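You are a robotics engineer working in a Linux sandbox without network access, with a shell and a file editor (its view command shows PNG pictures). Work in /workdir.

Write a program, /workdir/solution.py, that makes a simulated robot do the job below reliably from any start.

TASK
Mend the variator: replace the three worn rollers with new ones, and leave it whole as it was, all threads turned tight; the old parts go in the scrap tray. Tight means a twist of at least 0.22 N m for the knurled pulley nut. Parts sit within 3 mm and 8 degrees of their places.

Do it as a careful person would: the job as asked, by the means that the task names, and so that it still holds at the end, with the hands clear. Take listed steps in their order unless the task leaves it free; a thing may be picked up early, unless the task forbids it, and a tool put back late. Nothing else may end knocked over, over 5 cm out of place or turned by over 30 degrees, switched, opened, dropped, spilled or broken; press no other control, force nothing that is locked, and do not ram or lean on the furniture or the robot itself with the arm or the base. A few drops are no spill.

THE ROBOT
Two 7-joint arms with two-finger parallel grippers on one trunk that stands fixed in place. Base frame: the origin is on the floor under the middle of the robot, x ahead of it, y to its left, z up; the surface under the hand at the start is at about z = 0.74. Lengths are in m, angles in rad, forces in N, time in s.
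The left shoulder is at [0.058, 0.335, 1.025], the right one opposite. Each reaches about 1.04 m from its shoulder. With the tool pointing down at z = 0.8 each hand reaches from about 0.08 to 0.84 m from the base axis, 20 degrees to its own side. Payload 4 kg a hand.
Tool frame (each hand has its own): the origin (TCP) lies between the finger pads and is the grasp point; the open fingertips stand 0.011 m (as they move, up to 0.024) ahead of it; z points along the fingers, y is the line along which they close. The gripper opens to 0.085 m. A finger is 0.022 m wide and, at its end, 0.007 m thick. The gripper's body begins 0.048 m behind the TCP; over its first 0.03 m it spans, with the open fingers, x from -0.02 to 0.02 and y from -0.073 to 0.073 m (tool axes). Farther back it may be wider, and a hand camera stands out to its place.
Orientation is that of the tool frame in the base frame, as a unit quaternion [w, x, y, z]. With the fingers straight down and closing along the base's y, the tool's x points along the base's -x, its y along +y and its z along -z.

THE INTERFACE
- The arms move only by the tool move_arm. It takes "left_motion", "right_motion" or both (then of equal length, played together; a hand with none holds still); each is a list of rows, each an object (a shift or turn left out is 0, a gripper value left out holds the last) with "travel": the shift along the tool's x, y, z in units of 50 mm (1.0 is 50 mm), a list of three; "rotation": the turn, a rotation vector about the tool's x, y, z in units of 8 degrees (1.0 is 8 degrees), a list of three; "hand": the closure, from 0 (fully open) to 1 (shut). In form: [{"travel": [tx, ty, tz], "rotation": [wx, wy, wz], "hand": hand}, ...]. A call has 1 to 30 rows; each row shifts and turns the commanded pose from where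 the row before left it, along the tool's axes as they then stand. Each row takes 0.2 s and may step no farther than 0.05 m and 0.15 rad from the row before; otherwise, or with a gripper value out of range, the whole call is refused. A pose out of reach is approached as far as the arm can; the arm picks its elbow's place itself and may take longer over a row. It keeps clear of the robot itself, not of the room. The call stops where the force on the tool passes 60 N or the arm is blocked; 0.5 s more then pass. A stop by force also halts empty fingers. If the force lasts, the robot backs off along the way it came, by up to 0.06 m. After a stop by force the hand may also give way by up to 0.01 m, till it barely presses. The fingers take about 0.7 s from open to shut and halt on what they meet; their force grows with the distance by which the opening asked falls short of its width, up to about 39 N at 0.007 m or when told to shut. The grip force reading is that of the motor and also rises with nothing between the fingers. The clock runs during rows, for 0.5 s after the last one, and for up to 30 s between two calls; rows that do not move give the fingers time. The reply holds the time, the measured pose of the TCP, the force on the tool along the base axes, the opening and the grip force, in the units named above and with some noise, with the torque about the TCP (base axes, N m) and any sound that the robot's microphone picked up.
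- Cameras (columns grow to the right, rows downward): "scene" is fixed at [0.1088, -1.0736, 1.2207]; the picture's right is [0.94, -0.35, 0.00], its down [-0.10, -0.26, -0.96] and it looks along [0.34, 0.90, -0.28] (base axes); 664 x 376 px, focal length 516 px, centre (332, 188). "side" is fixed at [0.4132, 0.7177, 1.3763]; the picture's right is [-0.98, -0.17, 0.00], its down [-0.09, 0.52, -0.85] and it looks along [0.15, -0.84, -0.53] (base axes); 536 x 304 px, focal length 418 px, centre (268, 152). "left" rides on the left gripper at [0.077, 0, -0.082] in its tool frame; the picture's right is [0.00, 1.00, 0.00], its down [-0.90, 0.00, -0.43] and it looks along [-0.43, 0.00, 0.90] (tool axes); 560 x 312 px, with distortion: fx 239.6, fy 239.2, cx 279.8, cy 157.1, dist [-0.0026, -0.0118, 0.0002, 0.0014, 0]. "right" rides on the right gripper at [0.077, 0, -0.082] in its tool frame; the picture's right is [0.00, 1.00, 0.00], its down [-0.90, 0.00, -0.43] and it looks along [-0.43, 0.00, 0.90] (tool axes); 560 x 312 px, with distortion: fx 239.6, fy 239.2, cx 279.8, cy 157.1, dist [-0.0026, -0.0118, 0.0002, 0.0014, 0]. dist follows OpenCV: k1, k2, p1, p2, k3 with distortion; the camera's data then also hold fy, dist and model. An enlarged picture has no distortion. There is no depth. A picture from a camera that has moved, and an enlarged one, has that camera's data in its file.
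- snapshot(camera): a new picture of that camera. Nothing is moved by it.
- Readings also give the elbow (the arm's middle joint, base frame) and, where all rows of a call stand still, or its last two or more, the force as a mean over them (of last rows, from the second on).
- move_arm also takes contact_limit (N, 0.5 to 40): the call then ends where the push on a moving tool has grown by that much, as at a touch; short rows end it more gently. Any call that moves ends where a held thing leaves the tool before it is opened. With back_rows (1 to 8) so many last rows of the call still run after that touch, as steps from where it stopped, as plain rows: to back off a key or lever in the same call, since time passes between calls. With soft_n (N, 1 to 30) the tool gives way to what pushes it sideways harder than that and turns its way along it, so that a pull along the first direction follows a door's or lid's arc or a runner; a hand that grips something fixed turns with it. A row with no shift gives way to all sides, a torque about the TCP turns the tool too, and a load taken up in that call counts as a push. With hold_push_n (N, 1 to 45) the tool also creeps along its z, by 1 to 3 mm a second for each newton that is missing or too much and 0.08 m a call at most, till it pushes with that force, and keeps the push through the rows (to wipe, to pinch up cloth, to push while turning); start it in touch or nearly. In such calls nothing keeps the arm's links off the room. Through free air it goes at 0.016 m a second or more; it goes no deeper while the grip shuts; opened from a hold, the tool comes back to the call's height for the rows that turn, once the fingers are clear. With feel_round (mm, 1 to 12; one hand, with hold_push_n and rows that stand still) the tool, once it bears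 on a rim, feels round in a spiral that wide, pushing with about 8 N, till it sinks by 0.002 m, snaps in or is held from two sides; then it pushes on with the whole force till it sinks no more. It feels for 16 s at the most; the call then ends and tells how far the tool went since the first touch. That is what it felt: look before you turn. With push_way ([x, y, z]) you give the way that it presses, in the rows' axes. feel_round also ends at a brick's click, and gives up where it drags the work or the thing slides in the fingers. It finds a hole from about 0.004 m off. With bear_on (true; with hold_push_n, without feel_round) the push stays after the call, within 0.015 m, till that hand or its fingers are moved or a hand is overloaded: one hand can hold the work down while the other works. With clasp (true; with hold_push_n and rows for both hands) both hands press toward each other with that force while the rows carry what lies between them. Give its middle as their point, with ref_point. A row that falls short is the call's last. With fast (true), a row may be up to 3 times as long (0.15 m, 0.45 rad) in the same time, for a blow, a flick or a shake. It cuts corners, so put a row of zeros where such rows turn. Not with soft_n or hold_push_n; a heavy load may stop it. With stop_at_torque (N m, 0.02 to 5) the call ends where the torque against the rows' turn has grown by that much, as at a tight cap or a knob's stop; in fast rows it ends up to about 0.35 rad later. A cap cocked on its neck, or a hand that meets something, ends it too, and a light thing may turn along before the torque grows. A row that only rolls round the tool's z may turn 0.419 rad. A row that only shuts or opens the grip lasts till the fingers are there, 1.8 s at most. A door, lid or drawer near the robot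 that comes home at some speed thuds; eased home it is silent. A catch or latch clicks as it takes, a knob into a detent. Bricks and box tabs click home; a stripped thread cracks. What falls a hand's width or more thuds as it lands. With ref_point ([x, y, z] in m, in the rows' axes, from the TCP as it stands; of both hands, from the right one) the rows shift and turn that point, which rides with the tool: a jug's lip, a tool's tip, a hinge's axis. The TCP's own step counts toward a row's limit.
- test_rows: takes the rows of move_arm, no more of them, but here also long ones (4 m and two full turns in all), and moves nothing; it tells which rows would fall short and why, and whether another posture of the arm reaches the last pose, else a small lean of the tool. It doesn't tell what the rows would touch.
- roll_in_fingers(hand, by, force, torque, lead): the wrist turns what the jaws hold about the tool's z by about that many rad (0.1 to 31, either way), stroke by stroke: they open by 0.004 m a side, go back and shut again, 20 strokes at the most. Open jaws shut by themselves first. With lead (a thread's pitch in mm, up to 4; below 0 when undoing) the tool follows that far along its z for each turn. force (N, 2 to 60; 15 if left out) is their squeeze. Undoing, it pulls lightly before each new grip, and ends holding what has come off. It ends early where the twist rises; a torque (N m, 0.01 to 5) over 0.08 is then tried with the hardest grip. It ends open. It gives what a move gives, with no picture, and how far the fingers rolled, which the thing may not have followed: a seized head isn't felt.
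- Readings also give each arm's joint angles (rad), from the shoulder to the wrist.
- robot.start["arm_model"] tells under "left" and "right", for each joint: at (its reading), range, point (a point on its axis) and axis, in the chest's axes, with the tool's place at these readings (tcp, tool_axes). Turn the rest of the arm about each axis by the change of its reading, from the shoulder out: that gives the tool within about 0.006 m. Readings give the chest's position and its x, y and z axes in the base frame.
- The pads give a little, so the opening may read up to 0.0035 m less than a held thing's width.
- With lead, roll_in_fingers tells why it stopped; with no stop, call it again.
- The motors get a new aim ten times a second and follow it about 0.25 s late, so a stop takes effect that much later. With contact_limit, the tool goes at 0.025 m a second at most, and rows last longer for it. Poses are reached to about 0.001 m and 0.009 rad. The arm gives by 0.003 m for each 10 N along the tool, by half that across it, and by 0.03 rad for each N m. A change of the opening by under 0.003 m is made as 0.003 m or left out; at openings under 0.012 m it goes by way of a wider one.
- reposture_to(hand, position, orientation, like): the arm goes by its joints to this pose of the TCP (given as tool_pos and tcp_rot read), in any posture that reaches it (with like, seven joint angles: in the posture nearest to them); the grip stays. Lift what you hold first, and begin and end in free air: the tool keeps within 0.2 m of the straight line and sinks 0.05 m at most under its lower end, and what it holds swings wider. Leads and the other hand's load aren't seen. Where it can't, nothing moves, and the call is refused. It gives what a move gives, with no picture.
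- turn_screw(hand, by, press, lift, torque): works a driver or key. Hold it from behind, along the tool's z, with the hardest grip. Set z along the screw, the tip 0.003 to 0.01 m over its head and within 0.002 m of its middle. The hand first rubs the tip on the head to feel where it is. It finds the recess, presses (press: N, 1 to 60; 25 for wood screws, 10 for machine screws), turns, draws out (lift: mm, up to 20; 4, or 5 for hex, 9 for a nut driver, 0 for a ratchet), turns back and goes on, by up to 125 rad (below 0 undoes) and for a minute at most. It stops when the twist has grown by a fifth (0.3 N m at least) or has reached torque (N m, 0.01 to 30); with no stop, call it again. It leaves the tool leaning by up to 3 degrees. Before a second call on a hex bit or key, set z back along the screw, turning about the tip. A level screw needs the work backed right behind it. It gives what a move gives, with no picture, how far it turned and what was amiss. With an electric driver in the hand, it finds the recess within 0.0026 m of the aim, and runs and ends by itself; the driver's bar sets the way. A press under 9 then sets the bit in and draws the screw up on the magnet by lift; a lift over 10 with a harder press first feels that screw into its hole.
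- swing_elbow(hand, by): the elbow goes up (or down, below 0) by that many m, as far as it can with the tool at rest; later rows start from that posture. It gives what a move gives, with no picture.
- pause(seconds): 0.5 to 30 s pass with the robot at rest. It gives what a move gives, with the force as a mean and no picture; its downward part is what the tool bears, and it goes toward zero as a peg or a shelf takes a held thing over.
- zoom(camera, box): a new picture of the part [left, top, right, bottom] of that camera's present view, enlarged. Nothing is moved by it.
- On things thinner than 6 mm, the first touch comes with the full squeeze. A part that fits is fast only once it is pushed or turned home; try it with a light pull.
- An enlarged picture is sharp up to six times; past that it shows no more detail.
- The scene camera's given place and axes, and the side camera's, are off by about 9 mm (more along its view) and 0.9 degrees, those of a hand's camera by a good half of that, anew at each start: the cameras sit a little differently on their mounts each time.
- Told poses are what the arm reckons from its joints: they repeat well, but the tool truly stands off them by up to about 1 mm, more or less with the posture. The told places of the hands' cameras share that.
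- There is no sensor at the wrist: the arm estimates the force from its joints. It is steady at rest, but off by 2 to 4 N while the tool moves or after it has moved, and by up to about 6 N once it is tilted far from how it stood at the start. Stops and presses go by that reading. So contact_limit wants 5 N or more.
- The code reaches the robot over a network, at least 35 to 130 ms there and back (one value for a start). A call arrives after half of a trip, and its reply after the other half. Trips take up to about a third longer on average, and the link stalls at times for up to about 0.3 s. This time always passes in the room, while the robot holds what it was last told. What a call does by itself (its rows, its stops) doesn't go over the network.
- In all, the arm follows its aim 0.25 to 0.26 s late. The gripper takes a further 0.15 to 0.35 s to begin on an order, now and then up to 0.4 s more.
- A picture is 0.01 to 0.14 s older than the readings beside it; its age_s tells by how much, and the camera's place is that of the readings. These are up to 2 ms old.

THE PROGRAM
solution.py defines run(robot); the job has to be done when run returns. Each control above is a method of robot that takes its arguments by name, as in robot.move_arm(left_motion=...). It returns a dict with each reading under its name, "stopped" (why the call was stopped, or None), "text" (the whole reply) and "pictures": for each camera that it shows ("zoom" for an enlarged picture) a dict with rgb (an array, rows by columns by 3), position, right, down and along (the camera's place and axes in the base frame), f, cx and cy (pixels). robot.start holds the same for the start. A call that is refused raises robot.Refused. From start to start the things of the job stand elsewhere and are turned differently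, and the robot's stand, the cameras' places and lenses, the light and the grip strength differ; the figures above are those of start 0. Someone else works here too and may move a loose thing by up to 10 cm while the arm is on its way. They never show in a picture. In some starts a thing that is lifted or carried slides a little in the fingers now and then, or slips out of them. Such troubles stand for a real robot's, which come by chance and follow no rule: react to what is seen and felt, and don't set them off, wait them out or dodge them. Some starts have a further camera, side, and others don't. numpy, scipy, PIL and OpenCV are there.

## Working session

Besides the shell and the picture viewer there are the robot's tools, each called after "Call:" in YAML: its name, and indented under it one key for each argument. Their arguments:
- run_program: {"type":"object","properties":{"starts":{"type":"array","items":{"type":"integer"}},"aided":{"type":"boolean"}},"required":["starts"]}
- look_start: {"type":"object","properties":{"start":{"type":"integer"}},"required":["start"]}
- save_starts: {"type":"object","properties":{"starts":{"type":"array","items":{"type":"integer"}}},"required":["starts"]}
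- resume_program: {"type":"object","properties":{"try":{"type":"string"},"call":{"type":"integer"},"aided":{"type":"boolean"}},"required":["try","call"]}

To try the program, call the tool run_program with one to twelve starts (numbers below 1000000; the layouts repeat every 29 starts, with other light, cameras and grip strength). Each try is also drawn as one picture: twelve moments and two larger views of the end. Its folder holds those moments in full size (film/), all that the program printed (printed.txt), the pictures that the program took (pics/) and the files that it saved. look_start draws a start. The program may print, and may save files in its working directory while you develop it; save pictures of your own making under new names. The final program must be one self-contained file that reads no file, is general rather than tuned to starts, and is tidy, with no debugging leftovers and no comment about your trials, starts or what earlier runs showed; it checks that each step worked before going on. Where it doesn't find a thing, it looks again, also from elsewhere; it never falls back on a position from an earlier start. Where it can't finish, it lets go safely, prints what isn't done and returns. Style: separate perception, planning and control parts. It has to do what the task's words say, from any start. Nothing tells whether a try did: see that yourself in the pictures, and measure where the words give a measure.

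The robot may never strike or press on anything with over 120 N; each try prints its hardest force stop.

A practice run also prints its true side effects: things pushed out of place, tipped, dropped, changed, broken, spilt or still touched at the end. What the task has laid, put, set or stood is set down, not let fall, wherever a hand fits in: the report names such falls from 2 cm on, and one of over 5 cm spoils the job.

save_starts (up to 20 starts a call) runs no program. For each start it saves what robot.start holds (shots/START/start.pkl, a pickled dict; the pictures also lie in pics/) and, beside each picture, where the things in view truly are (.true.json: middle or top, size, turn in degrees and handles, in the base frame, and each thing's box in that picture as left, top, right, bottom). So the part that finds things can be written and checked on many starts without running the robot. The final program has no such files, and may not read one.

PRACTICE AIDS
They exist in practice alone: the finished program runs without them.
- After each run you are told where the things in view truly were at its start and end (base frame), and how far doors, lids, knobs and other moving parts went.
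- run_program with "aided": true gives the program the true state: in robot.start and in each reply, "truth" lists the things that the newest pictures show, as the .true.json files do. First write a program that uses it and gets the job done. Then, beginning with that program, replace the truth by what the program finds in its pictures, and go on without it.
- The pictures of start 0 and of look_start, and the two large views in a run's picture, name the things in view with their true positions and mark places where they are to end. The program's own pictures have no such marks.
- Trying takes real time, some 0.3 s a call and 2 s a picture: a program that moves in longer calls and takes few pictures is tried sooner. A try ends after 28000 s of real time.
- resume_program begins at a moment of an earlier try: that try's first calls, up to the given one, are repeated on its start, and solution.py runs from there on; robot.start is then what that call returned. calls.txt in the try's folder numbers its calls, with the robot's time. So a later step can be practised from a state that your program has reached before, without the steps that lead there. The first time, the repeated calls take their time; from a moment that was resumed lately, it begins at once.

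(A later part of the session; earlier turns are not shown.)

```bash
cd /workdir && cat src/e_job.py
```

```text
# ======================================================================================
# The job
# ======================================================================================

LOOSENING_TORQUE, RUNNING_TORQUE, TIGHTENING_TORQUE, LAST_TORQUE = 1.0, 0.2, 0.4, 0.5
LOOK_DISTANCE, SURVEY_DISTANCE = 0.19, 0.34
COUNTS = {"plate": 1, "nut": 1, "new roller": 3, "worn roller": 3}
MOST_FAILURES, MOST_STEPS = 8, 150
RECKONING_ERRORS = (ArithmeticError, LookupError, TypeError, ValueError, cv2.error)     # as from a senseless picture

PLATE_SWEEPS = (0.02, 0.03, 0.05, 0.07, 0.09)                     # past the posts, till the slides find them
ROLLER_NUDGES = (0, 0.0008, -0.0008, 0.0016, -0.0016)             # across a channel, till the roller finds it


class Job:
    """The steps of the repair. One hand, the nearer, does the work; the other fetches what is out of its reach."""

    def __init__(self, robot):
        self.setbacks = (Trouble, robot.Refused, *RECKONING_ERRORS)
        self.scene = Scene()
        self.hands = [Hand(robot, side, self.scene) for side in ("left", "right")]
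        self.hand, self.helper = self.hands
        self.surveyed = self.channels_checked = self.tray_checked = self.tight = False
        self.searches = Counter()       # for each kind, the searches in a row that found nothing
        self.misfit = None              # the held part, if it has to be set down and gripped anew
        self.nut_seat_z = None
        self.nut_face_down = False      # its faces look alike, but it catches the thread only the right way up
        self.last_trouble_at = None
        self.unseen_at = None           # where a measured part did not show from over it; it may be hidden from there

    # ---- What to do next

    @property
    def renewed(self):
        return self.scene.channels is not None and self.scene.channels.count("new roller") == 3

    def missing(self):
        """The kinds of which a part is not accounted for."""
        scene = self.scene
        known = ([part.kind for part in scene.parts + [hand.held for hand in self.hands] if part]
                 + scene.fitted + (scene.channels or ["worn roller"] * 3))
        return [kind for kind, count in COUNTS.items() if known.count(kind) < count]

    def next_step(self):
        """The step that the state of things calls for, with its arguments; None when the job is done."""
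        scene, hand = self.scene, self.hand
        strays = list(filter(scene.astray, scene.parts))
        if not hand.eye.calibrated:
            return self.find_variator,
        if self.helper.held:
            return self.put_aside, self.helper
        if hand.held:
            return self.step_with(hand.held)
        if not self.surveyed:
            return self.survey,
        if strays:
            return self.take_loose, strays[0]
        for kind in self.missing():
            if kind != "worn roller" or self.searches[kind] < 2:
                return self.find_missing, kind
        if not scene.fitted and not self.channels_checked:
            return self.look_in_channels,
        if not self.renewed:
            if scene.fitted:
                return (self.take_off_nut if "nut" in scene.fitted else self.take_off_plate),
            if "worn roller" in scene.channels:
                return self.take_out_roller, scene.channels.index("worn roller")
            return self.take_new_roller, scene.channels.index(None)
        if "plate" not in scene.fitted:
            return self.take_loose, scene.loose("plate")[0]
        if "nut" not in scene.fitted:
            return (self.turn_over_nut if self.nut_face_down else self.take_loose), scene.loose("nut")[0]
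        if not self.tight:
            return self.tighten_nut,
        return None if self.tray_checked else (self.look_in_tray,)

    def step_with(self, held):
        scene = self.scene
        if held.kind == "worn roller":
            return self.put_in_tray,
        if held is not self.misfit:
            if held.kind == "new roller" and not scene.fitted and None in scene.channels:
                return self.seat_roller, scene.channels.index(None)
            if held.kind == "plate" and self.renewed:
                return self.seat_plate,
            if held.kind == "nut" and self.renewed and scene.fitted and not self.nut_face_down:
                return self.start_nut,
        return self.put_aside, self.hand

    def run(self):
        """Works till the job is done or the same step keeps failing. Gives what went wrong, if it is not done."""
        failures = Counter()
        for _ in range(MOST_STEPS):
            step = self.next_step()
            if step is None:
                return None
            try:
                step[0](*step[1:])
            except self.setbacks as trouble:
                failures[step[0]] += 1
                if failures[step[0]] >= MOST_FAILURES:
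                    return str(trouble)
                print(f"Trying again: {trouble}.")
                self.recover(afresh=failures[step[0]] % 3 == 0)
        return "the work does not come to an end"

    def recover(self, afresh):
        """After a step went wrong: gets the hands clear, or right away, and doubts what may have changed."""
        for hand in self.hands:
            with suppress(*self.setbacks):
                if hand.plan.room([hand.tool], hand.opening, hand.held) < 0.015:
                    hand.back_off()
            if hand.lost_at is not None:
                self.last_trouble_at, hand.lost_at, self.channels_checked = hand.lost_at, None, False
            if not hand.held:
                with suppress(*self.setbacks):
                    hand.open(max(hand.opening, 0.03))
                    hand.straighten()
                    if afresh or hand is self.helper:
                        self.rest(hand)

    def withdraw(self):
        """Sets down whatever is still held and takes both hands away."""
        for hand in self.hands:
            with suppress(*self.setbacks):
                if hand.held:
                    self.put_aside(hand)
            with suppress(*self.setbacks):
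                if hand.held:
                    hand.let_go()
            with suppress(*self.setbacks):
                self.rest(hand)

    def undone(self):
        """What is left of the job, in words."""
        scene = self.scene
        scrapped = sum(scene.in_tray(part.pose.p) for part in scene.loose("worn roller"))
        return [words for words, done in (("the new rollers are not all in", self.renewed),
                                          ("the worn rollers are not all in the tray", scrapped >= 3),
                                          ("the ramp plate is off", "plate" in scene.fitted),
                                          ("the nut is not tight", self.tight)) if not done]

    # ---- Finding things

    def find_variator(self):
        scene = self.scene
        for hand in self.hands:
            hand.straighten()
        for shift in ([0, 0, 0], [0.1, 0, 0], [0, 0.12, 0], [-0.15, 0, 0.03]):
            sightings = []
            for hand, sign in zip(self.hands, (1, -1)):
                if any(shift):
                    hand.slide(hand.reach.raised(hand.tool.shifted(np.multiply(shift, [1, sign, 1])), 0), BRISK)
                view = hand.look()
                sightings.append((*spot_variator(view), view))
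            scene.variator, score, view = max(sightings, key=lambda sighting: sighting[1])
            if score > 0.3:
                scene.note_leaflet(view)
                self.hand, self.helper = sorted(self.hands, key=lambda h: apart(h.reach.shoulder, scene.variator.p))
                self.rest(self.helper)
                scene.variator = self.calibrate(self.hand)
                return
        raise Trouble("the variator is not in sight")

    def rest(self, hand):
        """Takes a hand up and out of the way, to its own side."""
        side = np.sign(hand.reach.shoulder[1])
        point = hand.reach.shoulder + [0.52, side * 0.21, 0]
        if np.linalg.norm(hand.tool.p - point) > 0.02:
            hand.travel(Pose(point, attitude(hand.reach.facing(point, np.clip(hand.twist, 1.2, 2 * np.pi - 1.2)))))

    def calibrate(self, hand):
        """Looks at the variator from several sides to learn how the camera sits. Gives the variator's pose."""
        scene, views, sightings = self.scene, [], []
        guess, twists = scene.variator, np.linspace(1.1, 2 * np.pi - 1.1, 3)[::1 if hand.twist < np.pi else -1]
        hand.eye.error = Pose()
        hand.open(FULL_OPENING)
        for distance, stands, tilts in ((0.3, twists[:2], (0.35, 0.5, 0.7)), (LOOK_DISTANCE, twists[::-1], TILTS)):
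            for pose in hand.plan.viewpoints(guess(BOSS_TOP * UP), distance, stands, hand.opening, None, tilts, 0.06):
                hand.travel(pose)
                views.append(hand.look(guess(0.05 * UP), 0.105))
                sightings.append(sight_variator(views[-1], scene.outline(), guess))
                guess = Pose.upright([*sightings[-1].p[:2], BENCH_Z], sightings[-1].yaw)
        if len(views) < 3:
            raise Trouble("the variator cannot be seen from enough sides")
        pose, share = calibrate(views, scene.outline(), sightings)
        if share < 0.4:
            raise Trouble("the variator does not look as it should")
        hand.open(0.045)
        fingers = sight_fingers(hand.look(hand.tool([0, 0, 0.01]), 0.026))
        if fingers is None:
            raise Trouble("the camera does not show the fingertips")
        hand.eye.fingers, hand.eye.calibrated = fingers, True
        return pose

    def inspect(self, hand, point, distance=LOOK_DISTANCE):
        """Brings the camera over the point and notes what it shows."""
        pose = hand.plan.viewpoint(point, distance, hand.twist, hand.opening, hand.held)
        if pose is None:
            raise Trouble("a place cannot be looked at")
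        hand.travel(pose)
        self.scene.note(hand.look(), self.missing())

    def search(self, near, found, thorough=0.0):
        """Looks over the bench outward from a point, at least as far as thorough, till found() says so."""
        scene, hand, shoulder = self.scene, self.hand, self.hand.reach.shoulder
        scene.seen[:] = False
        x, y = np.meshgrid(np.arange(0.22, 0.86, 0.08), np.arange(-0.64, 0.65, 0.08))
        points = np.stack([x.ravel(), y.ravel(), np.full(x.size, scene.bench_z)], 1)
        for point in sorted(points, key=lambda p: apart(p, near)):
            if found() and apart(point, near) > thorough:
                break
            if (scene.unseen(point) and abs(point[1] - shoulder[1]) < 0.72 and apart(point, shoulder) > 0.28
                    and hand.plan.viewpoint(point, SURVEY_DISTANCE, np.pi, hand.opening)):
                with suppress(Trouble):
                    self.inspect(hand, point, SURVEY_DISTANCE)
        return found()

    def survey(self):
        scene = self.scene
        scene.bench_z, scene.leaflet = scene.variator.p[2], None
        if not self.search(scene.variator.p, lambda: scene.tray and not self.missing(), 0.24):
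            raise Trouble("the tray and three new rollers are not all in sight")
        self.surveyed = True

    def find_missing(self, kind):
        """Looks on top of the variator if the missing part can have fallen there, and else searches the bench."""
        scene = self.scene
        if len(scene.fitted) == (kind == "nut") and (kind in FLAT_KINDS or scene.channels):
            scene.note_fallen(self.two_views(self.hand, scene.variator(BOSS_TOP * UP), 0.06 + SIZE[kind], 0.07), kind)
        near = scene.variator.p if self.last_trouble_at is None else self.last_trouble_at
        if kind in self.missing() and not self.search(near, lambda: kind not in self.missing()):
            scene.refuted.clear()
            self.searches[kind] += 1
            raise Trouble(f"a {kind} cannot be found")
        self.searches[kind] = 0

    def two_views(self, hand, point, radius, depth=0.035):
        """Enlarged views of a point from two sides, or from one if there is no other."""
        views, pose = [], None
        for turn in (0, 1.7):
            twist = hand.twist + np.copysign(turn, np.pi - hand.twist)
            pose = hand.plan.viewpoint(point, LOOK_DISTANCE, twist, hand.opening, hand.held, depth, pose)
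            if pose is not None:
                hand.travel(pose)
                views.append(hand.look(point, radius))
        if not views:
            raise Trouble("a place cannot be looked at")
        return views

    def measure(self, hand, part):
        """Finds exactly how a loose part lies. One that is not found is forgotten."""
        scene = self.scene
        self.last_trouble_at = part.pose.p
        hand.open(WIDTH[part.kind] + 0.013)
        with suppress(Trouble):
            self.inspect(hand, part.middle)
            if part in scene.parts:
                views = self.two_views(hand, part.middle, SIZE[part.kind] + 0.02)
                for view in views:
                    view.hide(scene.screens(part))
                pose = locate(part, views, scene.bench_z)
                if pose is not None:
                    part.pose = pose
                    return
                scene.refuted.append(part.pose.p)
        self.forget(part)
        raise Trouble(f"the {part.kind} is not where it was")

    def forget(self, part):
        self.scene.parts = [other for other in self.scene.parts if other is not part]

    def sight_in(self, point, radius):
        """The variator's pose as the camera shows it from here: the arm's errors differ from place to place."""
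        scene = self.scene
        view = self.hand.look(point, radius)
        pose = fit_outline([view], scene.outline(), scene.variator, [0.001, 0.001, 0, 0, 0, 0.002])
        if agreement([view], scene.outline(), pose) < 0.4:
            raise Trouble("the variator does not look as it should")
        return pose

    # ---- Taking and putting

    def take(self, hand, part, grasp):
        """Picks a loose part up, after a last look from over it."""
        if part.kind == "nut" and part.pose.R[:, 2] @ grasp.tool.R[:, 2] > 0:
            part.pose = part.pose @ Pose(NUT_TOP * UP, FINGERS_DOWN)
        hand.open(grasp.opening)
        hand.travel(grasp.hover)
        view = hand.look(part.middle, SIZE[part.kind] + 0.012)
        view.hide(self.scene.screens(part))
        pose = locate_again(part, view)
        if pose is None and (self.unseen_at is None or apart(self.unseen_at, part.middle) > 0.002):
            self.unseen_at = part.middle
            raise Trouble(f"the {part.kind} has been moved")
        pose = pose or part.pose
        shift = Pose.upright(pose.p, turn_between(part, pose)) @ Pose(-part.pose.p)
        part.pose, tool = shift @ part.pose, shift @ grasp.tool
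        hand.close_in(replace(grasp, tool=tool), part)
        self.channels_checked &= not self.scene.perched(part)
        self.forget(part)
< truncated 3 characters >     for pose in hand.plan.way_up(hand.tool, hand.held):
            hand.slide(pose)

    def scoop_up(self, hand, plate, grasp):
        """Picks up a plate that lies on its hub: lifts its rim, stands it on its edge and takes a deeper hold."""
        hand.open(grasp.opening)
        if hand.reach.allows(grasp.hover):
            hand.travel(grasp.hover)
        else:
            hand.swing_over(grasp.hover)
            hand.slide(grasp.hover, LADEN)
        hand.touch(grasp.tool, 0.003)
        hand.slide(grasp.propping, 0.004)
        self.forget(plate)
        hub_down = Pose(R=rotation(np.pi * (grasp.tool.R[2, 1] > 0) * UP))
        hand.grip(Part("plate", hand.tool @ hub_down @ by_rim(RIM_HOLD)), grasp)
        hand.play(standing_up(hand.tool))
        hand.open(0.014)
        hand.touch(hand.tool.shifted((RIM_HOLD - DEEP_HOLD) * UP), 0.004)
        hand.grip(Part("plate", hand.tool @ hub_down @ by_rim(DEEP_HOLD)), grasp)
        hand.back_off()

    def lay_flat(self, hand):
        """Sets a plate that is held by its rim on its far edge, hub up, and lets it down on the lower finger."""
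        point, grasp = hand.plan.laying_spot(hand.held, hand.tool)
        propping = grasp.propping @ Pose((DEEP_HOLD - RIM_HOLD) * UP)
        hand.travel(propping.shifted(0.02 * UP))
        hand.touch(propping.shifted(-0.003 * UP), 0.0025)
        hand.open(grasp.opening)
        self.scene.parts.append(Part("plate", Pose(point)))
        hand.slide(grasp.tool, 0.004)
        hand.back_off()
        hand.straighten()

    def fetch(self, part, proper_grasp):
        """Picks a part up with the grasp that its next step needs, or else in any way."""
        hand = self.hand
        if hand.plan.viewpoint(part.middle, LOOK_DISTANCE, np.pi, hand.opening):
            self.measure(hand, part)
            grasp = proper_grasp(part)
            if grasp:
                self.take(hand, part, grasp)
                return
        self.take_anyhow(part)

    def take_anyhow(self, part):
        """Picks a part up in any way, with whichever hand reaches it, to be set down elsewhere."""
        hand, grasp = self.hand, self.hand.plan.any_grasp(part)
        other = self.helper.plan.any_grasp(part)
        if other and (grasp is None or other.tool.tilt + other.cost < grasp.tool.tilt + grasp.cost - 0.6):
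            hand = self.helper
            self.rest(self.hand)
            if not hand.eye.calibrated:
                self.calibrate(hand)
            self.measure(hand, part)
            grasp = hand.plan.any_grasp(part)
        if grasp is None:
            self.forget(part)
            self.scene.refuted.append(part.pose.p)
            raise Trouble(f"the {part.kind} cannot be gripped")
        (self.scoop_up if grasp.propping else self.take)(hand, part, grasp)
        self.misfit = hand.held

    def take_loose(self, part):
        """Picks up the nut or the plate, or a roller that has come to lie where it must not stay."""
        self.fetch(part, self.hand.plan.top_grasp if part.kind in FLAT_KINDS else lambda _: None)

    def check_hold(self, hand):
        """Looks at how the part sits in the fingers. Tells whether that could be made out."""
        held = hand.held
        pose = locate_held(held, hand.look(hand.tool(held.pose.p), SIZE[held.kind] + 0.008, at_load=True))
        if pose is None:
            self.misfit = held
        else:
            held.pose = pose
        return pose is not None

    def put_down(self, hand, pose, ground):
        """Sets the held part down at a tool pose, if that place still looks and feels free."""
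        held, rest = hand.held, pose @ hand.held.pose
        hand.travel(pose.shifted(HOVER * UP))
        floor = np.array([*rest.p[:2], self.scene.bench_z + TRAY_FLOOR * (ground == "tray")])
        free = looks_free(hand.look(), ground, floor, SIZE[held.kind] + 0.004)
        if free:
            plain_hold = self.check_hold(hand)
            pose = Pose(rest.p - pose.R @ held.pose.p, pose.R)
            if plain_hold:
                hand.slide(pose.shifted(0.03 * UP))
            hand.touch(pose.shifted(-0.003 * UP), 0.0025)
            free = hand.tool.p[2] < pose.p[2] + 0.012 or not plain_hold
        if not free:
            self.scene.shunned.append(floor)
            self.inspect(hand, floor, SURVEY_DISTANCE)
            raise Trouble(f"the place for the {held.kind} is not free")
        rest = Pose.upright(floor, rest.yaw) if held.kind in FLAT_KINDS else Pose(rest.p, hand.tool.R @ held.pose.R)
        self.scene.parts.append(Part(held.kind, rest))
        hand.open(hand.opening + 0.009)
        hand.back_off()
        hand.straighten()

    def put_aside(self, hand):
        held = hand.held
        if held.kind == "plate" and held.pose.tilt > 1:
            self.lay_flat(hand)
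        else:
            to_turn_over = held.kind == "nut" and self.nut_face_down
            pose = hand.plan.free_spot(held, hand.tool, hand.opening + 0.009, self.hand.plan, to_turn_over)
            self.put_down(hand, pose, "bench")
        if hand is self.helper:
            self.rest(hand)

    def put_in_tray(self):
        hand = self.hand
        self.put_down(hand, hand.plan.tray_spot(hand.held, hand.tool, hand.opening + 0.009), "tray")
        self.look_in_tray()

    def look_in_tray(self):
        self.inspect(self.hand, self.scene.tray.p, 0.24)
        self.tray_checked = self.tight

    def refuse(self):
        """Gives up putting the held part in as it is gripped now."""
        self.misfit, self.channels_checked = self.hand.held, False
        raise Trouble(f"the {self.misfit.kind} does not go in")

    # ---- Nut and plate

    def over_axis(self, kind):
        """The grasp on the seated nut or plate."""
        seat = self.scene.seat(kind)
        return flat_grasp(Part(kind, seat), self.hand.reach.facing(seat.p))

    def hover_over(self, kind):
        """Brings the open hand over the nut or the plate on the shaft. Gives that part as it sits."""
        hand, scene = self.hand, self.scene
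        grasp, seat = self.over_axis(kind), scene.seat(kind)
        hand.open(grasp.opening)
        hand.travel(grasp.hover)
        pose = on_axis(hand.look(seat.p, SIZE[kind] + 0.018), kind, seat)
        if pose is None:
            scene.fitted.remove(kind)
            raise Trouble(f"the {kind} is not on the shaft")
        return Part(kind, pose)

    def take_off_nut(self):
        hand, scene = self.hand, self.scene
        if self.nut_seat_z is None:
            hand.travel(self.over_axis("nut").hover)
            scene.variator = self.sight_in(scene.seat("plate").p, 0.075)
            self.nut_seat_z = self.hover_over("nut").pose.p[2]
        for _ in range(8):
            nut = self.hover_over("nut")
            turns_left = (self.nut_seat_z + THREAD_LENGTH - nut.pose.p[2]) / THREAD_PITCH
            hand.arrive(flat_grasp(nut, hand.reach.facing(nut.pose.p)).tool)
            if turns_left < 1 and self.lift_nut():
                return
            if "come off" in hand.spin(-18, LOOSENING_TORQUE if turns_left > 4 else RUNNING_TORQUE) and self.lift_nut():
                return
            hand.back_off(0.02)
        raise Trouble("the nut does not come off")

    def lift_nut(self):
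        """Grips the nut between the fingers and pulls lightly. Tells whether it came away."""
        hand, scene = self.hand, self.scene
        grip = self.over_axis("nut")
        pose = on_axis(hand.look(scene.seat("nut")(0.012 * UP), 0.035), "nut", scene.seat("nut"))
        hand.grip(Part("nut", pose or scene.seat("nut").shifted((hand.tool.p - grip.tool.p) * UP)), grip)
        scene.fitted.remove("nut")
        if not hand.pull() or hand.touch(hand.tool.shifted(0.01 * UP), 0.004):
            scene.fitted.append("nut")
            hand.open(grip.opening)
        return hand.held is not None

    def take_off_plate(self):
        hand, scene = self.hand, self.scene
        plate = self.hover_over("plate")
        hand.close_in(flat_grasp(plate, hand.reach.facing(plate.pose.p)), plate)
        scene.fitted.remove("plate")
        self.channels_checked = False
        if hand.touch(hand.tool.shifted(0.04 * UP), 0.004, TUG):
            scene.fitted.append("plate")
            hand.open(self.over_axis("plate").opening)
            raise Trouble("the plate sticks")

    def lower_on_shaft(self, rise, entry, shoulder):
        """Lowers the held part from entry toward a rise over its seat, past the edge that holds it over shoulder.

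        Gives the tool's pose with the part at that rise.
        """
        hand, held = self.hand, self.hand.held
        seat = self.scene.seat(held.kind)
        period = 2 * np.pi / 3 if held.kind == "plate" else 1e-6

        def goal_near(tool):
            yaw = (tool @ held.pose).yaw
            return Pose.upright(seat(rise * UP), yaw + wrapped(seat.yaw - yaw, period)) @ held.pose.inverse()

        hand.travel(goal_near(self.over_axis(held.kind).tool).shifted((HOVER - rise) * UP))
        self.check_hold(hand)
        if held is self.misfit or held.pose.tilt > 0.15:
            self.refuse()
        goal = goal_near(hand.tool)
        hand.arrive(goal.shifted(entry * UP))
        hand.touch(goal.shifted(-0.002 * UP))
        for _ in range(3):
            if hand.tool.p[2] < goal.p[2] + shoulder:
                return goal
            hand.feel_in()
        self.refuse()

    def seat_plate(self):
        hand, scene = self.hand, self.scene
        goal = self.lower_on_shaft(0, 0.034, 0.012)
        for sweep in PLATE_SWEEPS:
            if hand.tool.p[2] > goal.p[2] + 0.003:
                self.check_hold(hand)
                askew = wrapped((hand.tool @ hand.held.pose).yaw - scene.variator.yaw, POST_ANGLES[1])
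                hand.press_and_turn(askew + np.copysign(sweep, askew))
        if hand.tool.p[2] > goal.p[2] + 0.003:
            self.refuse()
        hand.open(self.over_axis("plate").opening)
        scene.fitted.append("plate")
        hand.back_off()
        plate = self.hover_over("plate")
        if plate.pose.p[2] > scene.seat("plate").p[2] + 0.002:
            scene.fitted.remove("plate")
            scene.parts.append(plate)
            raise Trouble("the plate is not down on its seat")

    def turn_over_nut(self, nut):
        """Stands the nut on its rim and lays it on its other face. Where there is no room, it is first moved."""
        hand = self.hand
        self.fetch(nut, hand.plan.turning_grasp)
        if hand.held in (None, self.misfit):
            self.scene.shunned.append(nut.pose.p)
            return
        _, stood, regrip, laid = turning_over(Pose(nut.middle, hand.tool.R @ rotation([0, -TURNING_LEAN, 0])))
        hand.release_at(stood)
        hand.close_in(regrip, Part("nut", regrip.tool @ laid.tool.inverse() @ nut.pose))
        self.nut_face_down = False
        hand.slide(hand.tool.shifted(0.03 * UP))
        hand.release_at(laid)
        self.scene.parts.append(nut)

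    def start_nut(self):
        self.lower_on_shaft(THREAD_LENGTH, 0.008, 0.002)
        self.hand.open(self.over_axis("nut").opening)
        self.scene.fitted.append("nut")
        self.hand.back_off(0.02)

    def tighten_nut(self):
        """Runs the nut down till it takes the torque. Once it shows at its old height, it gets a last firm twist."""
        hand, twisted = self.hand, False
        for attempt in range(6):
            nut = self.hover_over("nut")
            rise = nut.pose.p[2] - self.nut_seat_z
            self.tight = twisted and rise < 0.0008
            hand.arrive(flat_grasp(nut, hand.reach.facing(nut.pose.p)).tool)
            self.nut_face_down = attempt == 0 and rise < THREAD_LENGTH / 2 and self.lift_nut()
            if self.nut_face_down:
                raise Trouble("the nut has slid down without catching its thread")
            twisted = "torque" in (hand.spin(0.8, LAST_TORQUE) if self.tight else hand.spin(18, TIGHTENING_TORQUE))
            hand.back_off(0.02)
            if self.tight:
                return
        raise Trouble("the nut does not run down tight")

    # ---- Rollers

    def look_in_channels(self):
        """Checks what the channels hold. At first sight, what is not yellow is worn."""
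        scene = self.scene
        seen = slot_contents(self.two_views(self.hand, scene.variator(SLOT_Z * UP), 0.07, 0.07), scene.variator)
        if seen.count("sound roller") != 3:
            raise Trouble("the channels do not look as they should")
        before = scene.channels or ["sound roller" if now == "sound roller" else "worn roller" for now in seen]
        scene.channels = [None if was == "new roller" != now else was for now, was in zip(seen, before)]
        self.channels_checked = True

    def over_channel(self, index):
        """Brings the hand over a channel. Gives the roller's place there, as seen from here, and the grasp."""
        hand, scene = self.hand, self.scene
        hand.travel(hand.plan.slot_grasp(scene.slot(index)).hover)
        slot = self.sight_in(scene.slot(index).p, 0.045) @ scene.variator.inverse() @ scene.slot(index)
        return slot, hand.plan.slot_grasp(slot)

    def take_out_roller(self, index):
        hand, scene = self.hand, self.scene
        hand.open(hand.plan.slot_grasp(scene.slot(index)).opening)
        slot, grasp = self.over_channel(index)
        hand.close_in(grasp, Part("worn roller", slot))
        scene.channels[index] = None
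        hand.slide(hand.tool.shifted(HOVER * UP))

    def take_new_roller(self, index):
        hand, scene = self.hand, self.scene
        offset = hand.plan.slot_grasp(scene.slot(index)).tool.local(scene.slot(index).p)[0]
        nearest = min(scene.loose("new roller"), key=lambda part: apart(part.pose.p, hand.reach.shoulder))
        self.fetch(nearest, lambda roller: hand.plan.ends_grasp(roller, offset))

    def seat_roller(self, index):
        hand, scene = self.hand, self.scene
        slot, grasp = self.over_channel(index)
        self.check_hold(hand)
        slid = hand.held.pose.p - grasp.tool.local(slot.p)
        crosswise = hand.opening > 2 * ROLLER_HALF + 0.002
        if hand.held is self.misfit or crosswise or abs(slid[0]) > 0.0018 or not -0.004 < slid[2] < 0.006:
            self.misfit = hand.held
            return
        goal = grasp.tool @ Pose(-slid)
        for nudge in ROLLER_NUDGES:
            aim = goal @ Pose([0, nudge, 0])
            hand.arrive(aim.shifted(0.013 * UP))
            hand.touch(aim.shifted(-0.002 * UP))
            if hand.tool.p[2] < goal.p[2] + 0.004:
                break
        else:
            self.refuse()
        hand.open(grasp.opening)
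        scene.channels[index] = "new roller"
        self.channels_checked = not self.renewed
        hand.back_off()


def run(robot):
    job = Job(robot)
    trouble = job.run()
    job.withdraw()
    if job.undone():
        print(f"Not done: {'; '.join(job.undone())}." + (f" Reason: {trouble}." if trouble else ""))
```

```bash
cd /workdir && sed -n 1,480p src/b_percep.py
```

```text
# ======================================================================================
# Perception: pictures, colours, and fits of the known shapes to them
# ======================================================================================

class Eye:
    """A hand camera: its told mount, the error of that mount, and the bench's colour in it.

    fingers is where the camera shows the real tool, from the told one.
    """

    def __init__(self, picture, tool):
        self.told_mount = tool.inverse() @ camera_pose(picture)
        self.error, self.fingers = Pose(), Pose()
        self.calibrated = False
        self.size = np.array(picture["rgb"].shape[1::-1], float)
        self.f, self.centre = picture["f"], np.array([picture["cx"], picture["cy"]])
        self.bench_colour = commonest_colour(picture["rgb"])

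    @property
    def mount(self):
        return self.fingers.inverse() @ self.told_mount

    def box_round(self, tool, point, radius):
        """The part of the present view that shows a ball round the point."""
        q = (tool @ self.mount @ self.error).local(point)
        slant = np.linalg.norm(q) / q[2]
        half = self.size / 2 * np.clip(2 * self.f * radius * slant / q[2] / self.size[1], 0.2, 1)
        middle = np.clip(self.centre + self.f * q[:2] / q[2], half, self.size - half)
        return [float(v) for v in (*(middle - half), *(middle + half))]


def camera_pose(picture):
    u, _, vt = np.linalg.svd(np.stack([picture["right"], picture["down"], picture["along"]], 1))
    return Pose(picture["position"], u @ vt)


def commonest_colour(rgb):
    """The colour of the bench, which fills most of a hand camera's picture."""
    pixels = cv2.blur(rgb.astype(np.float32), (5, 5))[::4, ::4].reshape(-1, 3) + 4
    pixels = pixels[pixels[:, 1] > 45]
    hue = np.log(pixels[:, ::2] / pixels[:, 1:2])
    counts, u, v = np.histogram2d(*hue.T, bins=np.arange(-1, 1, 0.02))
    i, j = np.unravel_index(np.argmax(ndimage.gaussian_filter(counts, 1)), counts.shape)
    return np.median(pixels[np.linalg.norm(hue - [u[i] + 0.01, v[j] + 0.01], axis=1) < 0.05], 0)


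class View:
    """One undistorted picture of a hand camera. Colours are taken relative to the bench's."""

    def __init__(self, picture, eye, tcp, opening):
        """The camera's place is reckoned from the told TCP, which is what the arm is steered by."""
        told_tool = Pose(tcp, camera_pose(picture).R @ eye.told_mount.R.T)
        self.eye, self.opening = eye, opening
        self.told, self.tool = told_tool @ eye.told_mount, told_tool @ eye.fingers
        self.f, self.centre = picture["f"], np.array([picture["cx"], picture["cy"]]) - 0.5
        self.image = (cv2.GaussianBlur(picture["rgb"].astype(np.float32), (0, 0), 0.9) + 4) / eye.bench_colour
        self.shape, self.glare = self.image.shape[:2], picture["rgb"][..., 1] > 225
        log = np.log(self.image)
        self.red, self.blue, self.light = log[..., 0] - log[..., 1], log[..., 2] - log[..., 1], log[..., 1]
        self.hidden = self.cover(placed(finger_solids(opening), self.tool), 0.001 if eye.calibrated else 0.007)

    @property
    def camera(self):
        return self.told @ self.eye.error

    def project(self, points, camera=None):
        q = (camera or self.camera).local(points)
        return q[..., :2] / np.maximum(q[..., 2:], 0.005) * self.f + self.centre

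    def on_level(self, pixel, z):
        """Where the ray through a pixel meets the level z, or None if it does not go down."""
        camera = self.camera
        ray = camera.R @ [*((pixel - self.centre) / self.f), 1]
        return camera.p + ray * (z - camera.p[2]) / ray[2] if ray[2] < -0.1 else None

    def pixel_size(self, point):
        return self.camera.local(point)[2] / self.f

    def steep(self, points):
        """Whether the camera looks down on the points steeply enough to place them."""
        sight = points - self.camera.p
        return apart(sight, [0, 0]) < -1.3 * sight[..., 2]

    def cover(self, solids, margin=0.0):
        """The pixels that the solids take up."""
        mask = np.zeros(self.shape, np.uint8)
        for solid in solids:
            pixels = np.clip(self.project(solid.corners(margin)), -9999, 9999)
            cv2.fillConvexPoly(mask, cv2.convexHull(pixels.round().astype(np.int32)), 1)
        return mask > 0

    def hide(self, solids, margin=0.001):
        self.hidden |= self.cover(solids, margin)

    def read(self, image, points):
        """The image's values at the points; zero outside the picture."""
        x, y = np.moveaxis(self.project(points).round().astype(int), -1, 0)
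        inside = (x >= 0) & (x < self.shape[1]) & (y >= 0) & (y < self.shape[0])
        return image[y * inside, x * inside] * inside

    def with_glare(self, mask):
        """The mask together with the glare that borders on it or cuts through it."""
        mask = ndimage.binary_closing(ndimage.binary_opening(mask), iterations=round(self.f / 120))
        return ndimage.binary_propagation(mask, mask=ndimage.binary_dilation(self.glare, iterations=2) | mask)

    def colour(self, name):
        """The pixels that have the colour of the named stuff."""
        red, blue, light = self.red, self.blue, self.light
        grey = (abs(red + 0.12) < 0.13) & (abs(blue - 0.14) < 0.16) & (blue - red > 0.11)
        brassy = blue + 1.5 * red < -0.17
        return ~self.hidden & {
            "bench": lambda: (np.hypot(red, blue) < 0.075) & (light > -0.9),
            "foot": lambda: (abs(red + 0.45) < 0.17) & (abs(blue - 0.35) < 0.15),
            "tray": lambda: (red > 0.45) & (blue < 0.3),
            "cradle": lambda: (abs(red - 0.1) < 0.1) & (abs(blue + 0.24) < 0.13) & ~brassy,
            "paper": lambda: grey & (light > 0.1),
            "plate": lambda: grey,
            "core": lambda: (blue + 1.5 * red < -0.1) & (blue < 0.05) | self.glare,
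            "nut": lambda: self.with_glare(brassy & (abs(red) < 0.25) & (abs(blue + 0.5) < 0.4)),
            "sound roller": lambda: blue < -0.65,
            "new roller": lambda: (blue > 0.5) & (red < -0.25),
            "worn roller": lambda: grey & (light < -0.2),
            "dark": lambda: (np.hypot(red, blue) < 0.25) & (light < -0.65),
            "scrap": lambda: (abs(red) < 0.3) & (abs(blue - 0.13) < 0.25),
        }[name]()

    def stuff(self, kind):
        """The pixels that may show a roller of the kind or the nut, with its core."""
        mask = self.colour(kind) | self.colour("dark") & (kind == "worn roller")
        return ndimage.binary_fill_holes(ndimage.binary_closing(ndimage.binary_opening(mask)))


def blobs(mask, least=6):
    """The connected pieces of a mask, each as an array of pixels (x, y)."""
    labels, _ = ndimage.label(mask, np.ones((3, 3)))
    pieces = []
    for number, (rows, columns) in enumerate(ndimage.find_objects(labels), 1):
        y, x = np.nonzero(labels[rows, columns] == number)
        if len(x) >= least:
            pieces.append(np.stack([x + columns.start, y + rows.start], 1))
    return pieces


def solve(misfit, spread, softness, rounds=6, start=None):
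    """Robust least squares for a small step; spread is each unknown's prior range (0 fixes it)."""
    spread = np.array(spread, float)
    step, free = np.zeros(len(spread)) if start is None else start * (spread > 0), np.flatnonzero(spread)
    for _ in range(rounds):
        errors = misfit(step)
        slopes = np.stack([(misfit(step + 1e-5 * np.eye(len(step))[i]) - errors) / 1e-5 for i in free], 1)
        weighted = slopes.T / (softness ** 2 + errors ** 2)
        prior = spread[free] ** -2.0
        step[free] -= np.linalg.solve(weighted @ slopes + np.diag(prior), weighted @ errors + prior * step[free])
    return step


# ---- Outlines: parts known by their edges ---------------------------------------------

class Outline:
    """Sample points on a part's level edges, and the discs on its axis that can hide them.

    A row of edges holds a point, its outward direction and its side: 1 if it shows only on the side
    away from the camera, -1 only on the near side, 0 on both.
    """

    def __init__(self, edges, discs):
        self.edges, self.discs = np.vstack(edges), np.array(discs, float).reshape(-1, 2)

    def on(self, other, height):
        """This outline standing on another one at the given height."""
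        return Outline([other.edges, self.edges + np.eye(7)[2] * height],
                       np.vstack([other.discs, self.discs + [0, height]]))

    def facing(self, camera):
        """The points that the part itself does not hide from the camera, and the edges' directions there."""
        points, outward, side = self.edges[:, :3], self.edges[:, 3:6], self.edges[:, 6]
        rays = camera - points
        keep = side * (unit(rays) * outward).sum(1) < 0.03
        for radius, z in self.discs:
            crossing = points + rays * ((z - points[:, 2]) / rays[:, 2])[:, None]
            keep &= (points[:, 2] > z - 1e-4) | (np.hypot(crossing[:, 0], crossing[:, 1]) > radius + 0.0008)
        return points[keep], np.cross(UP, outward[keep])

    def seen(self, view, pose):
        """The points in sight, in the part's frame, with their pixels and the edges' normals there."""
        points, along = self.facing(pose.local(view.camera.p))
        keep = view.read(~view.hidden, pose(points))
        points, along = points[keep], along[keep]
        pixels = view.project(pose(points))
        tangents = unit(view.project(pose(points + 1e-4 * along)) - pixels)
        return points, pixels, tangents[:, ::-1] * [1, -1]


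class TwoSided(Outline):
    """An outline that is another one from below."""

    def __init__(self, top, underside):
        super().__init__([top.edges], top.discs)
        self.underside = underside

    def facing(self, camera):
        return super().facing(camera) if camera[2] > 0 else self.underside.facing(camera)


class DrumOutline(Outline):
    """The edges of a roller or the nut, any way up: its silhouette, and the core in the end that shows."""

    def __init__(self, kind, core):
        self.solid, self.core = PART_SOLIDS[kind][0], core

    def facing(self, camera):
        (radius, _, half), camera = self.solid.half, camera - self.solid.pose.p
        end, graze = np.copysign(half, camera[2]), np.arccos(radius / max(radius, np.hypot(*camera[:2])))
        near_rim, far_rim = circle(radius, end, 40), circle(radius, -end, 40)
        flank = near_rim[:, 3:6] @ heading(bearing(camera)) > np.cos(graze)
        rims = np.vstack([near_rim[flank != (abs(camera[2]) > half)], far_rim[flank],
                          circle(self.core, end, 16)[:16 * (abs(unit(camera)[2]) > 0.35)]])
        count = round(9 * np.hypot(*unit(camera)[:2]))
        sides = [radius * heading(bearing(camera) + s * graze) + half * ((2 * i + 1) / count - 1) * UP
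                 for s in (-1, 1) for i in range(count)]
        return (np.vstack([rims[:, :3], *sides]) + self.solid.pose.p,
                np.vstack([np.cross(UP, rims[:, 3:6]), *[UP] * len(sides)]))


def circle(radius, z, count, side=0, centre=(0, 0), start=0.0):
    angles = start + np.arange(count) * 2 * np.pi / count
    return np.array([[*(radius * heading(a) + [*centre, z]), *heading(a), side] for a in angles])


def straight(start, end, z, count, yaw, side=0):
    """An edge from start to end, with the outside on its right, turned by yaw about the axis."""
    frame, start, end = Pose.upright(z * UP, yaw), np.array([*start, 0]), np.array([*end, 0])
    outward = frame.R @ np.cross(unit(end - start), UP)
    return np.array([[*frame(start + (end - start) * (i + 0.5) / count), *outward, side] for i in range(count)])


def plate_outline():
    def rim(far_z, near_z):
        edges = np.vstack([circle(PLATE_R, far_z, 72, 1), circle(PLATE_R, near_z, 72, -1)])
        return edges[abs(wrapped(np.arctan2(edges[:, 1], edges[:, 0]), 2 * np.pi / 3)) > 0.17]

    def slides(inner, half, z, side):
        corners = [(SLIDE_TO, half), (inner, half), (inner, -half), (SLIDE_TO, -half)]
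        return np.vstack([straight(a, b, z, 5, yaw, side) for yaw in POST_ANGLES for a, b in zip(corners, corners[1:])])

    top = Outline([rim(PLATE_TOP, 0), circle(HUB_R, HUB_TOP, 24), circle(BORE_R, HUB_TOP, 24),
                   slides(SLIDE_FROM, SLIDE_HALF, SLIDE_TOP, 1), slides(SLIDE_FROM, SLIDE_HALF, PLATE_TOP, -1)],
                  [(PLATE_R, 0), (PLATE_R, PLATE_TOP), (HUB_R, HUB_TOP)])
    return TwoSided(top, Outline([rim(0, PLATE_TOP), circle(BORE_R, 0, 36), slides(NOTCH_FROM, NOTCH_HALF, 0, 0)], []))


def dish_outline():
    foot = [straight((FOOT_HALF, -0.065), (FOOT_HALF, 0.065), z, 16, k * np.pi / 2, side)
            for k in range(4) for z, side in ((FOOT_TOP, 1), (0, -1))]
    bolts = [circle(BOLT_R, BOLT_TOP, 6, 0, (x * BOLT_AT, y * BOLT_AT), np.pi / 6)
             for x, y in product((-1, 1), repeat=2)]
    return Outline([*foot, *bolts, circle(RIM_R, RIM_TOP, 60)], [(RIM_R, RIM_TOP - 0.002), (RIM_R, RIM_BOTTOM)])


def inside_outline():
    walls = [straight((start, s * y), (0.055, s * y), WALL_TOP, 5, yaw)
             for yaw in SLOT_ANGLES for s in (-1, 1) for start, y in ((0.026, WALL_OUTER), (0.04, WALL_INNER))]
    return Outline([circle(RIM_INNER_R, RIM_TOP, 60), circle(BOSS_R, BOSS_TOP, 20), circle(STUD_R, STUD_TOP, 20),
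                    *walls], [(SHAFT_R, NUT_SEAT), (STUD_R, STUD_TOP)])


PLATE_OUTLINE = plate_outline()
PLATE_RINGS = Outline([circle(PLATE_R, PLATE_TOP, 48), circle(HUB_R, HUB_TOP, 16), circle(BORE_R, HUB_TOP, 16)], [])
NUT_OUTLINE = Outline([circle(NUT_R, NUT_TOP, 48), circle(NUT_HOLE_R, NUT_TOP, 32)],
                      [(NUT_R, 0.0005), (NUT_R, NUT_TOP)])
FLAT_OUTLINES = {"nut": NUT_OUTLINE, "plate": PLATE_OUTLINE}
DRUM_OUTLINES = {kind: DrumOutline(kind, core)
                 for kind, core in (("nut", NUT_HOLE_R), ("new roller", CORE_R), ("worn roller", CORE_R))}
OPEN_OUTLINE = inside_outline().on(dish_outline(), 0)
COVERED_OUTLINE = PLATE_OUTLINE.on(dish_outline(), BOSS_TOP)
WHOLE_OUTLINE = NUT_OUTLINE.on(COVERED_OUTLINE, NUT_SEAT)


@lru_cache(maxsize=4)
def edge_windows(view, coarse, span):
    """For each direction of an edge and each pixel of the coarsened picture: the edges' strength round that pixel."""
    image = cv2.resize(np.sqrt(view.image), None, fx=1 / coarse, fy=1 / coarse, interpolation=cv2.INTER_AREA)
    dx, dy = cv2.Sobel(image, -1, 1, 0) / 8, cv2.Sobel(image, -1, 0, 1) / 8
    across = np.array([np.linalg.norm(dx * np.cos(a) + dy * np.sin(a), axis=2) for a in np.arange(12) * np.pi / 12])
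    strength = np.maximum(across - 1.5 * np.roll(across, 6, 0), 0)
    strength = ndimage.gaussian_filter(strength / (strength + 0.03), (0, 0.7, 0.7))
    return np.lib.stride_tricks.sliding_window_view(
        np.pad(strength, ((0, 0), (span, span + 1), (span, span + 1))), (2 * span + 1,) * 2, (1, 2))


def match_outline(view, outline, guess, reach, yaws=(0.0,), depths=(0.0,)):
    """Slides the outline over the picture; gives the pose that lies best on its edges, and a score."""
    coarse = round(max(1.0, reach / view.pixel_size(guess.p) / 24), 1)
    span = int(np.ceil(reach / view.pixel_size(guess.p) / coarse))
    windows = edge_windows(view, coarse, span)
    camera, best = view.camera, (0.0, guess)
    for yaw, depth in product(yaws, depths):
        pose = Pose(guess.p + depth * unit(guess.p - camera.p), guess.R @ rotation(yaw * UP))
        _, pixels, normals = outline.seen(view, pose)
        if len(pixels) < 20:
            continue
        x, y = ((pixels + 0.5) / coarse).astype(int).T
        kind = np.round(np.arctan2(normals[:, 1], normals[:, 0]) / np.pi * len(windows)).astype(int) % len(windows)
        scores = windows[kind, y, x].mean(0)
        row, column = np.unravel_index(np.argmax(scores), scores.shape)
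        if scores[row, column] > best[0]:
            shift = camera.R @ [column - span, row - span, 0] * coarse * view.pixel_size(pose.p)
            best = scores[row, column], pose.shifted(shift)
    return best[1], best[0]


def find_edges(view, outline, pose, span):
    """For the outline's points in sight: the points, the nearest strong edge, its normal, and if there is one."""
    points, pixels, normals = outline.seen(view, pose)
    steps = np.arange(-span - 0.5, span + 0.6, 0.5)
    lines = pixels[:, None] + normals[:, None] * steps[:, None]
    lines = np.stack([lines + k * normals[:, None, ::-1] * [1, -1] for k in (-1.2, 0, 1.2)])
    profiles = np.stack([ndimage.map_coordinates(view.image[..., c], [lines[..., 1], lines[..., 0]], order=1,
                                                 mode="nearest").mean(0) for c in range(3)], -1)
    slope = np.linalg.norm(profiles[:, 2:] - profiles[:, :-2], axis=-1)
    peaks = (slope[:, 1:-1] >= slope[:, :-2]) & (slope[:, 1:-1] > slope[:, 2:])
    merit = peaks * np.sqrt(slope[:, 1:-1]) * np.exp(-(steps[2:-2] / span) ** 2)
    rows, i = np.arange(len(points)), np.argmax(merit, 1)
    before, top, after = slope[rows, i], slope[rows, i + 1], slope[rows, i + 2]
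    offset = steps[i + 2] + 0.25 * np.clip((after - before) / np.maximum(2 * top - before - after, 1e-6), -2, 2)
    return points, pixels + normals * offset[:, None], normals, peaks[rows, i] & (top > 0.025)


def edge_misfit(view, edges, pose, camera=None):
    points, found, normals, good = edges
    return ((view.project(pose(points), camera) - found) * normals).sum(1)[good]


def agreement(views, outline, pose):
    """The share of the outline's points in sight that lie on an edge."""
    hits = total = 0
    for view in views:
        edges = find_edges(view, outline, pose, 3)
        hits += (abs(edge_misfit(view, edges, pose)) < max(1.0, 0.0004 / view.pixel_size(pose.p))).sum()
        total += len(edges[0])
    return hits / max(total, 30)


def fit_outline(views, outline, guess, spread, start=None, axes=np.eye(3)):
    """Refines a pose on the pictures' edges. spread says how far it may be from the guess."""
    pose = start or guess
    for span in (6, 4, 3, 2.5):
        edges = [find_edges(view, outline, pose, span) for view in views]
        base = np.r_[(pose.p - guess.p) @ axes, rotation_vector(pose.R @ guess.R.T) @ axes]
        step = solve(lambda s: np.concatenate([edge_misfit(v, e, guess.nudged(s, axes)) for v, e in zip(views, edges)]),
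                     spread, span / 3, start=base)
        pose = guess.nudged(step, axes)
    return pose


def calibrate(views, outline, sightings):
    """Finds the camera's true mount and the variator's pose from pictures of it from several sides.

    sightings are the variator's poses as each picture alone shows it. Gives the pose and its agreement.
    """
    eye = views[0].eye
    yaw = max(sightings, key=lambda pose: sum(np.cos(pose.yaw - other.yaw) for other in sightings)).yaw
    sightings = [pose @ Pose(R=rotation(round((yaw - pose.yaw) / np.pi * 2) * np.pi / 2 * UP)) for pose in sightings]
    edges = [find_edges(view, outline, pose, 3) for view, pose in zip(views, sightings)]
    guess = Pose.upright([*np.mean([pose.p[:2] for pose in sightings], 0), BENCH_Z], yaw)
    spread = [0.05, 0.05, 0.0006, 0, 0, 0.1] + [0.008] * 3 + [0.012] * 3

    def misfit(step):
        pose, error = guess.nudged(step[:6]), Pose().nudged(step[6:])
        return np.concatenate([edge_misfit(v, e, pose, v.told @ error) for v, e in zip(views, edges)])

    step = None
    for softness in (20, 4, 2, 1.5, 1.5):
        step = solve(misfit, spread, softness, start=step)
        pose, eye.error = guess.nudged(step[:6]), Pose().nudged(step[6:])
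        if softness < 4:
            edges = [find_edges(view, outline, pose, 3) for view in views]
    return pose, min(agreement([view], outline, pose) for view in views)


def spot_variator(view):
    """The likeliest place of the variator in a wide view, and its score. Its foot borders on bench, not on paper."""
    best, bench, paper = (None, 0.0), view.colour("bench"), view.colour("paper")
    for blob in blobs(ndimage.binary_dilation(view.colour("foot"), iterations=6), 400):
        middle, (x, y) = view.on_level(blob.mean(0), BENCH_Z + FOOT_TOP), blob.T
        if middle is None or not 0.2 < np.hypot(*middle[:2]) < 1.0 or bench[y, x].sum() < 2 * paper[y, x].sum() + 30:
            continue
        guess = Pose([*middle[:2], BENCH_Z])
        pose, score = match_outline(view, WHOLE_OUTLINE, guess, 0.07, np.radians(np.arange(0, 90, 6)), (-0.01, 0.01))
        if score > best[1]:
            best = Pose.upright(view.on_level(view.project(pose.p), BENCH_Z), pose.yaw), score
    return best


def sight_variator(view, outline, guess):
    """The variator's pose as one near picture shows it, even if the camera's mount is off."""
    quarters = np.arange(4) * np.pi / 2
    rough, _ = match_outline(view, outline, guess, 0.045, np.add.outer(quarters, np.linspace(-0.08, 0.08, 5)).flat,
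                             np.linspace(-0.024, 0.024, 5))
    poses = []
    for depth in np.linspace(-0.024, 0.024, 7):
        pose, _ = match_outline(view, outline, rough, 0.012, np.add.outer(quarters, (-0.03, 0, 0.03)).flat, [depth])
        poses.append(fit_outline([view], outline, pose, [0.01, 0.01, 0.01, 0.015, 0.015, 0.03]))
    return max(poses, key=lambda pose: agreement([view], outline, pose))


def sight_fingers(view):
    """Where the real tool stands from the one that the view was taken for; None if its fingertips do not show."""
    inner, tip = view.opening / 2 + 0.0002, Pose((fingertip(view.opening) - 0.0012) * UP)
    outline = Outline([edge for s in (-1, 1) for edge in (
        straight((0.0087, s * (inner + 0.0015)), (0.0087, s * (inner + 0.006)), 0, 6, 0),
        straight((0.0067, s * inner), (-0.009, s * inner), 0, 12, 0))], [])
    view.hidden[:] = False
    guess = view.tool @ tip
    pose, _ = match_outline(view, outline, guess, 0.004, depths=np.linspace(-0.005, 0.005, 11))
    pose = fit_outline([view], outline, guess, [0.002, 0.002, 0.002, 0, 0, 0], pose, view.tool.R)
    return Pose(guess.local(pose.p)) if agreement([view], outline, pose) > 0.75 else None


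def on_axis(view, kind, seat):
    """The pose of the nut or the plate on the shaft, where it can only rise and turn; None if it is not there."""
    outline, turn = FLAT_OUTLINES[kind], 0.02 * (kind == "plate")
    poses = [fit_outline([view], outline, seat.shifted(rise * UP), [0.0002, 0.0002, 0.003, 0, 0, turn])
             for rise in np.arange(0, 0.018, 0.002)]
    pose = max(poses, key=lambda p: agreement([view], outline, p))
    return Pose([*seat.p[:2], pose.p[2]], pose.R) if agreement([view], outline, pose) > 0.45 else None


# ---- Silhouettes: rollers and the tray, known by their colour --------------------------

DIRECTIONS = np.array([heading(a)[:2] for a in np.arange(32) * np.pi / 16])


def silhouette(view, part):
    """The pixels of the part's colour round its place, or None."""
    radius = SIZE[part.kind] / view.pixel_size(part.middle)
    near = [blob for blob in blobs(ndimage.binary_opening(view.colour(part.kind)), 0.07 * radius ** 2)
            if np.linalg.norm(blob - view.project(part.middle), axis=1).min() < 0.8 * radius]
    return max(near, key=len) if near else None


def fit_silhouette(sightings, corners, guess, spread, axes=np.eye(3), directions=DIRECTIONS):
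    """Fits a convex shape to its silhouettes, given as (view, pixels). Gives the pose and the misfit in metres."""
    extents = [(pixels @ directions.T).max(0) + 0.5 for _, pixels in sightings]

    def misfit(step):
        pose = guess.nudged(step[:6], axes)
        return np.concatenate([((view.project(pose(corners)) @ directions.T).max(0) - extent) * view.pixel_size(guess.p)
                               + step[6] for (view, _), extent in zip(sightings, extents)])

    step = solve(misfit, [*spread, 0.0004], 0.003, 4)
    step = solve(misfit, [*spread, 0.0004], 0.0006, 4, start=step)
    return guess.nudged(step[:6], axes), np.sqrt(np.mean(misfit(step) ** 2))


def lying(point, yaw):
    """The pose of a roller whose axis lies level, along yaw."""
    return Pose(point, rotation(yaw * UP) @ rotation([0, np.pi / 2, 0]))


def fit_tray(view, bench_z):
    """The tray's pose if the picture shows all of it, else None."""
    for blob in blobs(ndimage.binary_closing(view.colour("tray"), iterations=2), 300):
        middle = view.on_level(blob.mean(0), bench_z + TRAY_TOP / 2)
        if middle is None or not 0.004 < len(blob) * view.pixel_size(middle) ** 2 < 0.02:
            continue
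        pose, misfit = min((fit_silhouette([(view, blob)], TRAY_SOLID.corners(-0.001),
                                           Pose.upright([*middle[:2], bench_z], yaw), [0.05, 0.05, 0, 0, 0, 1])
                            for yaw in np.arange(4) * np.pi / 4), key=lambda fit: fit[1])
        if misfit < 0.003:
            return pose
    return None


def slot_contents(views, variator):
    """What each channel of the open variator holds: a kind of roller, or None."""
    contents = []
    for angle in SLOT_ANGLES:
        back = [[SLOT_AT + ROLLER_R * np.sin(a), y, SLOT_Z + ROLLER_R * np.cos(a)]
                for a in np.linspace(-0.7, 0.7, 7) for y in np.linspace(-0.005, 0.005, 5)]
```

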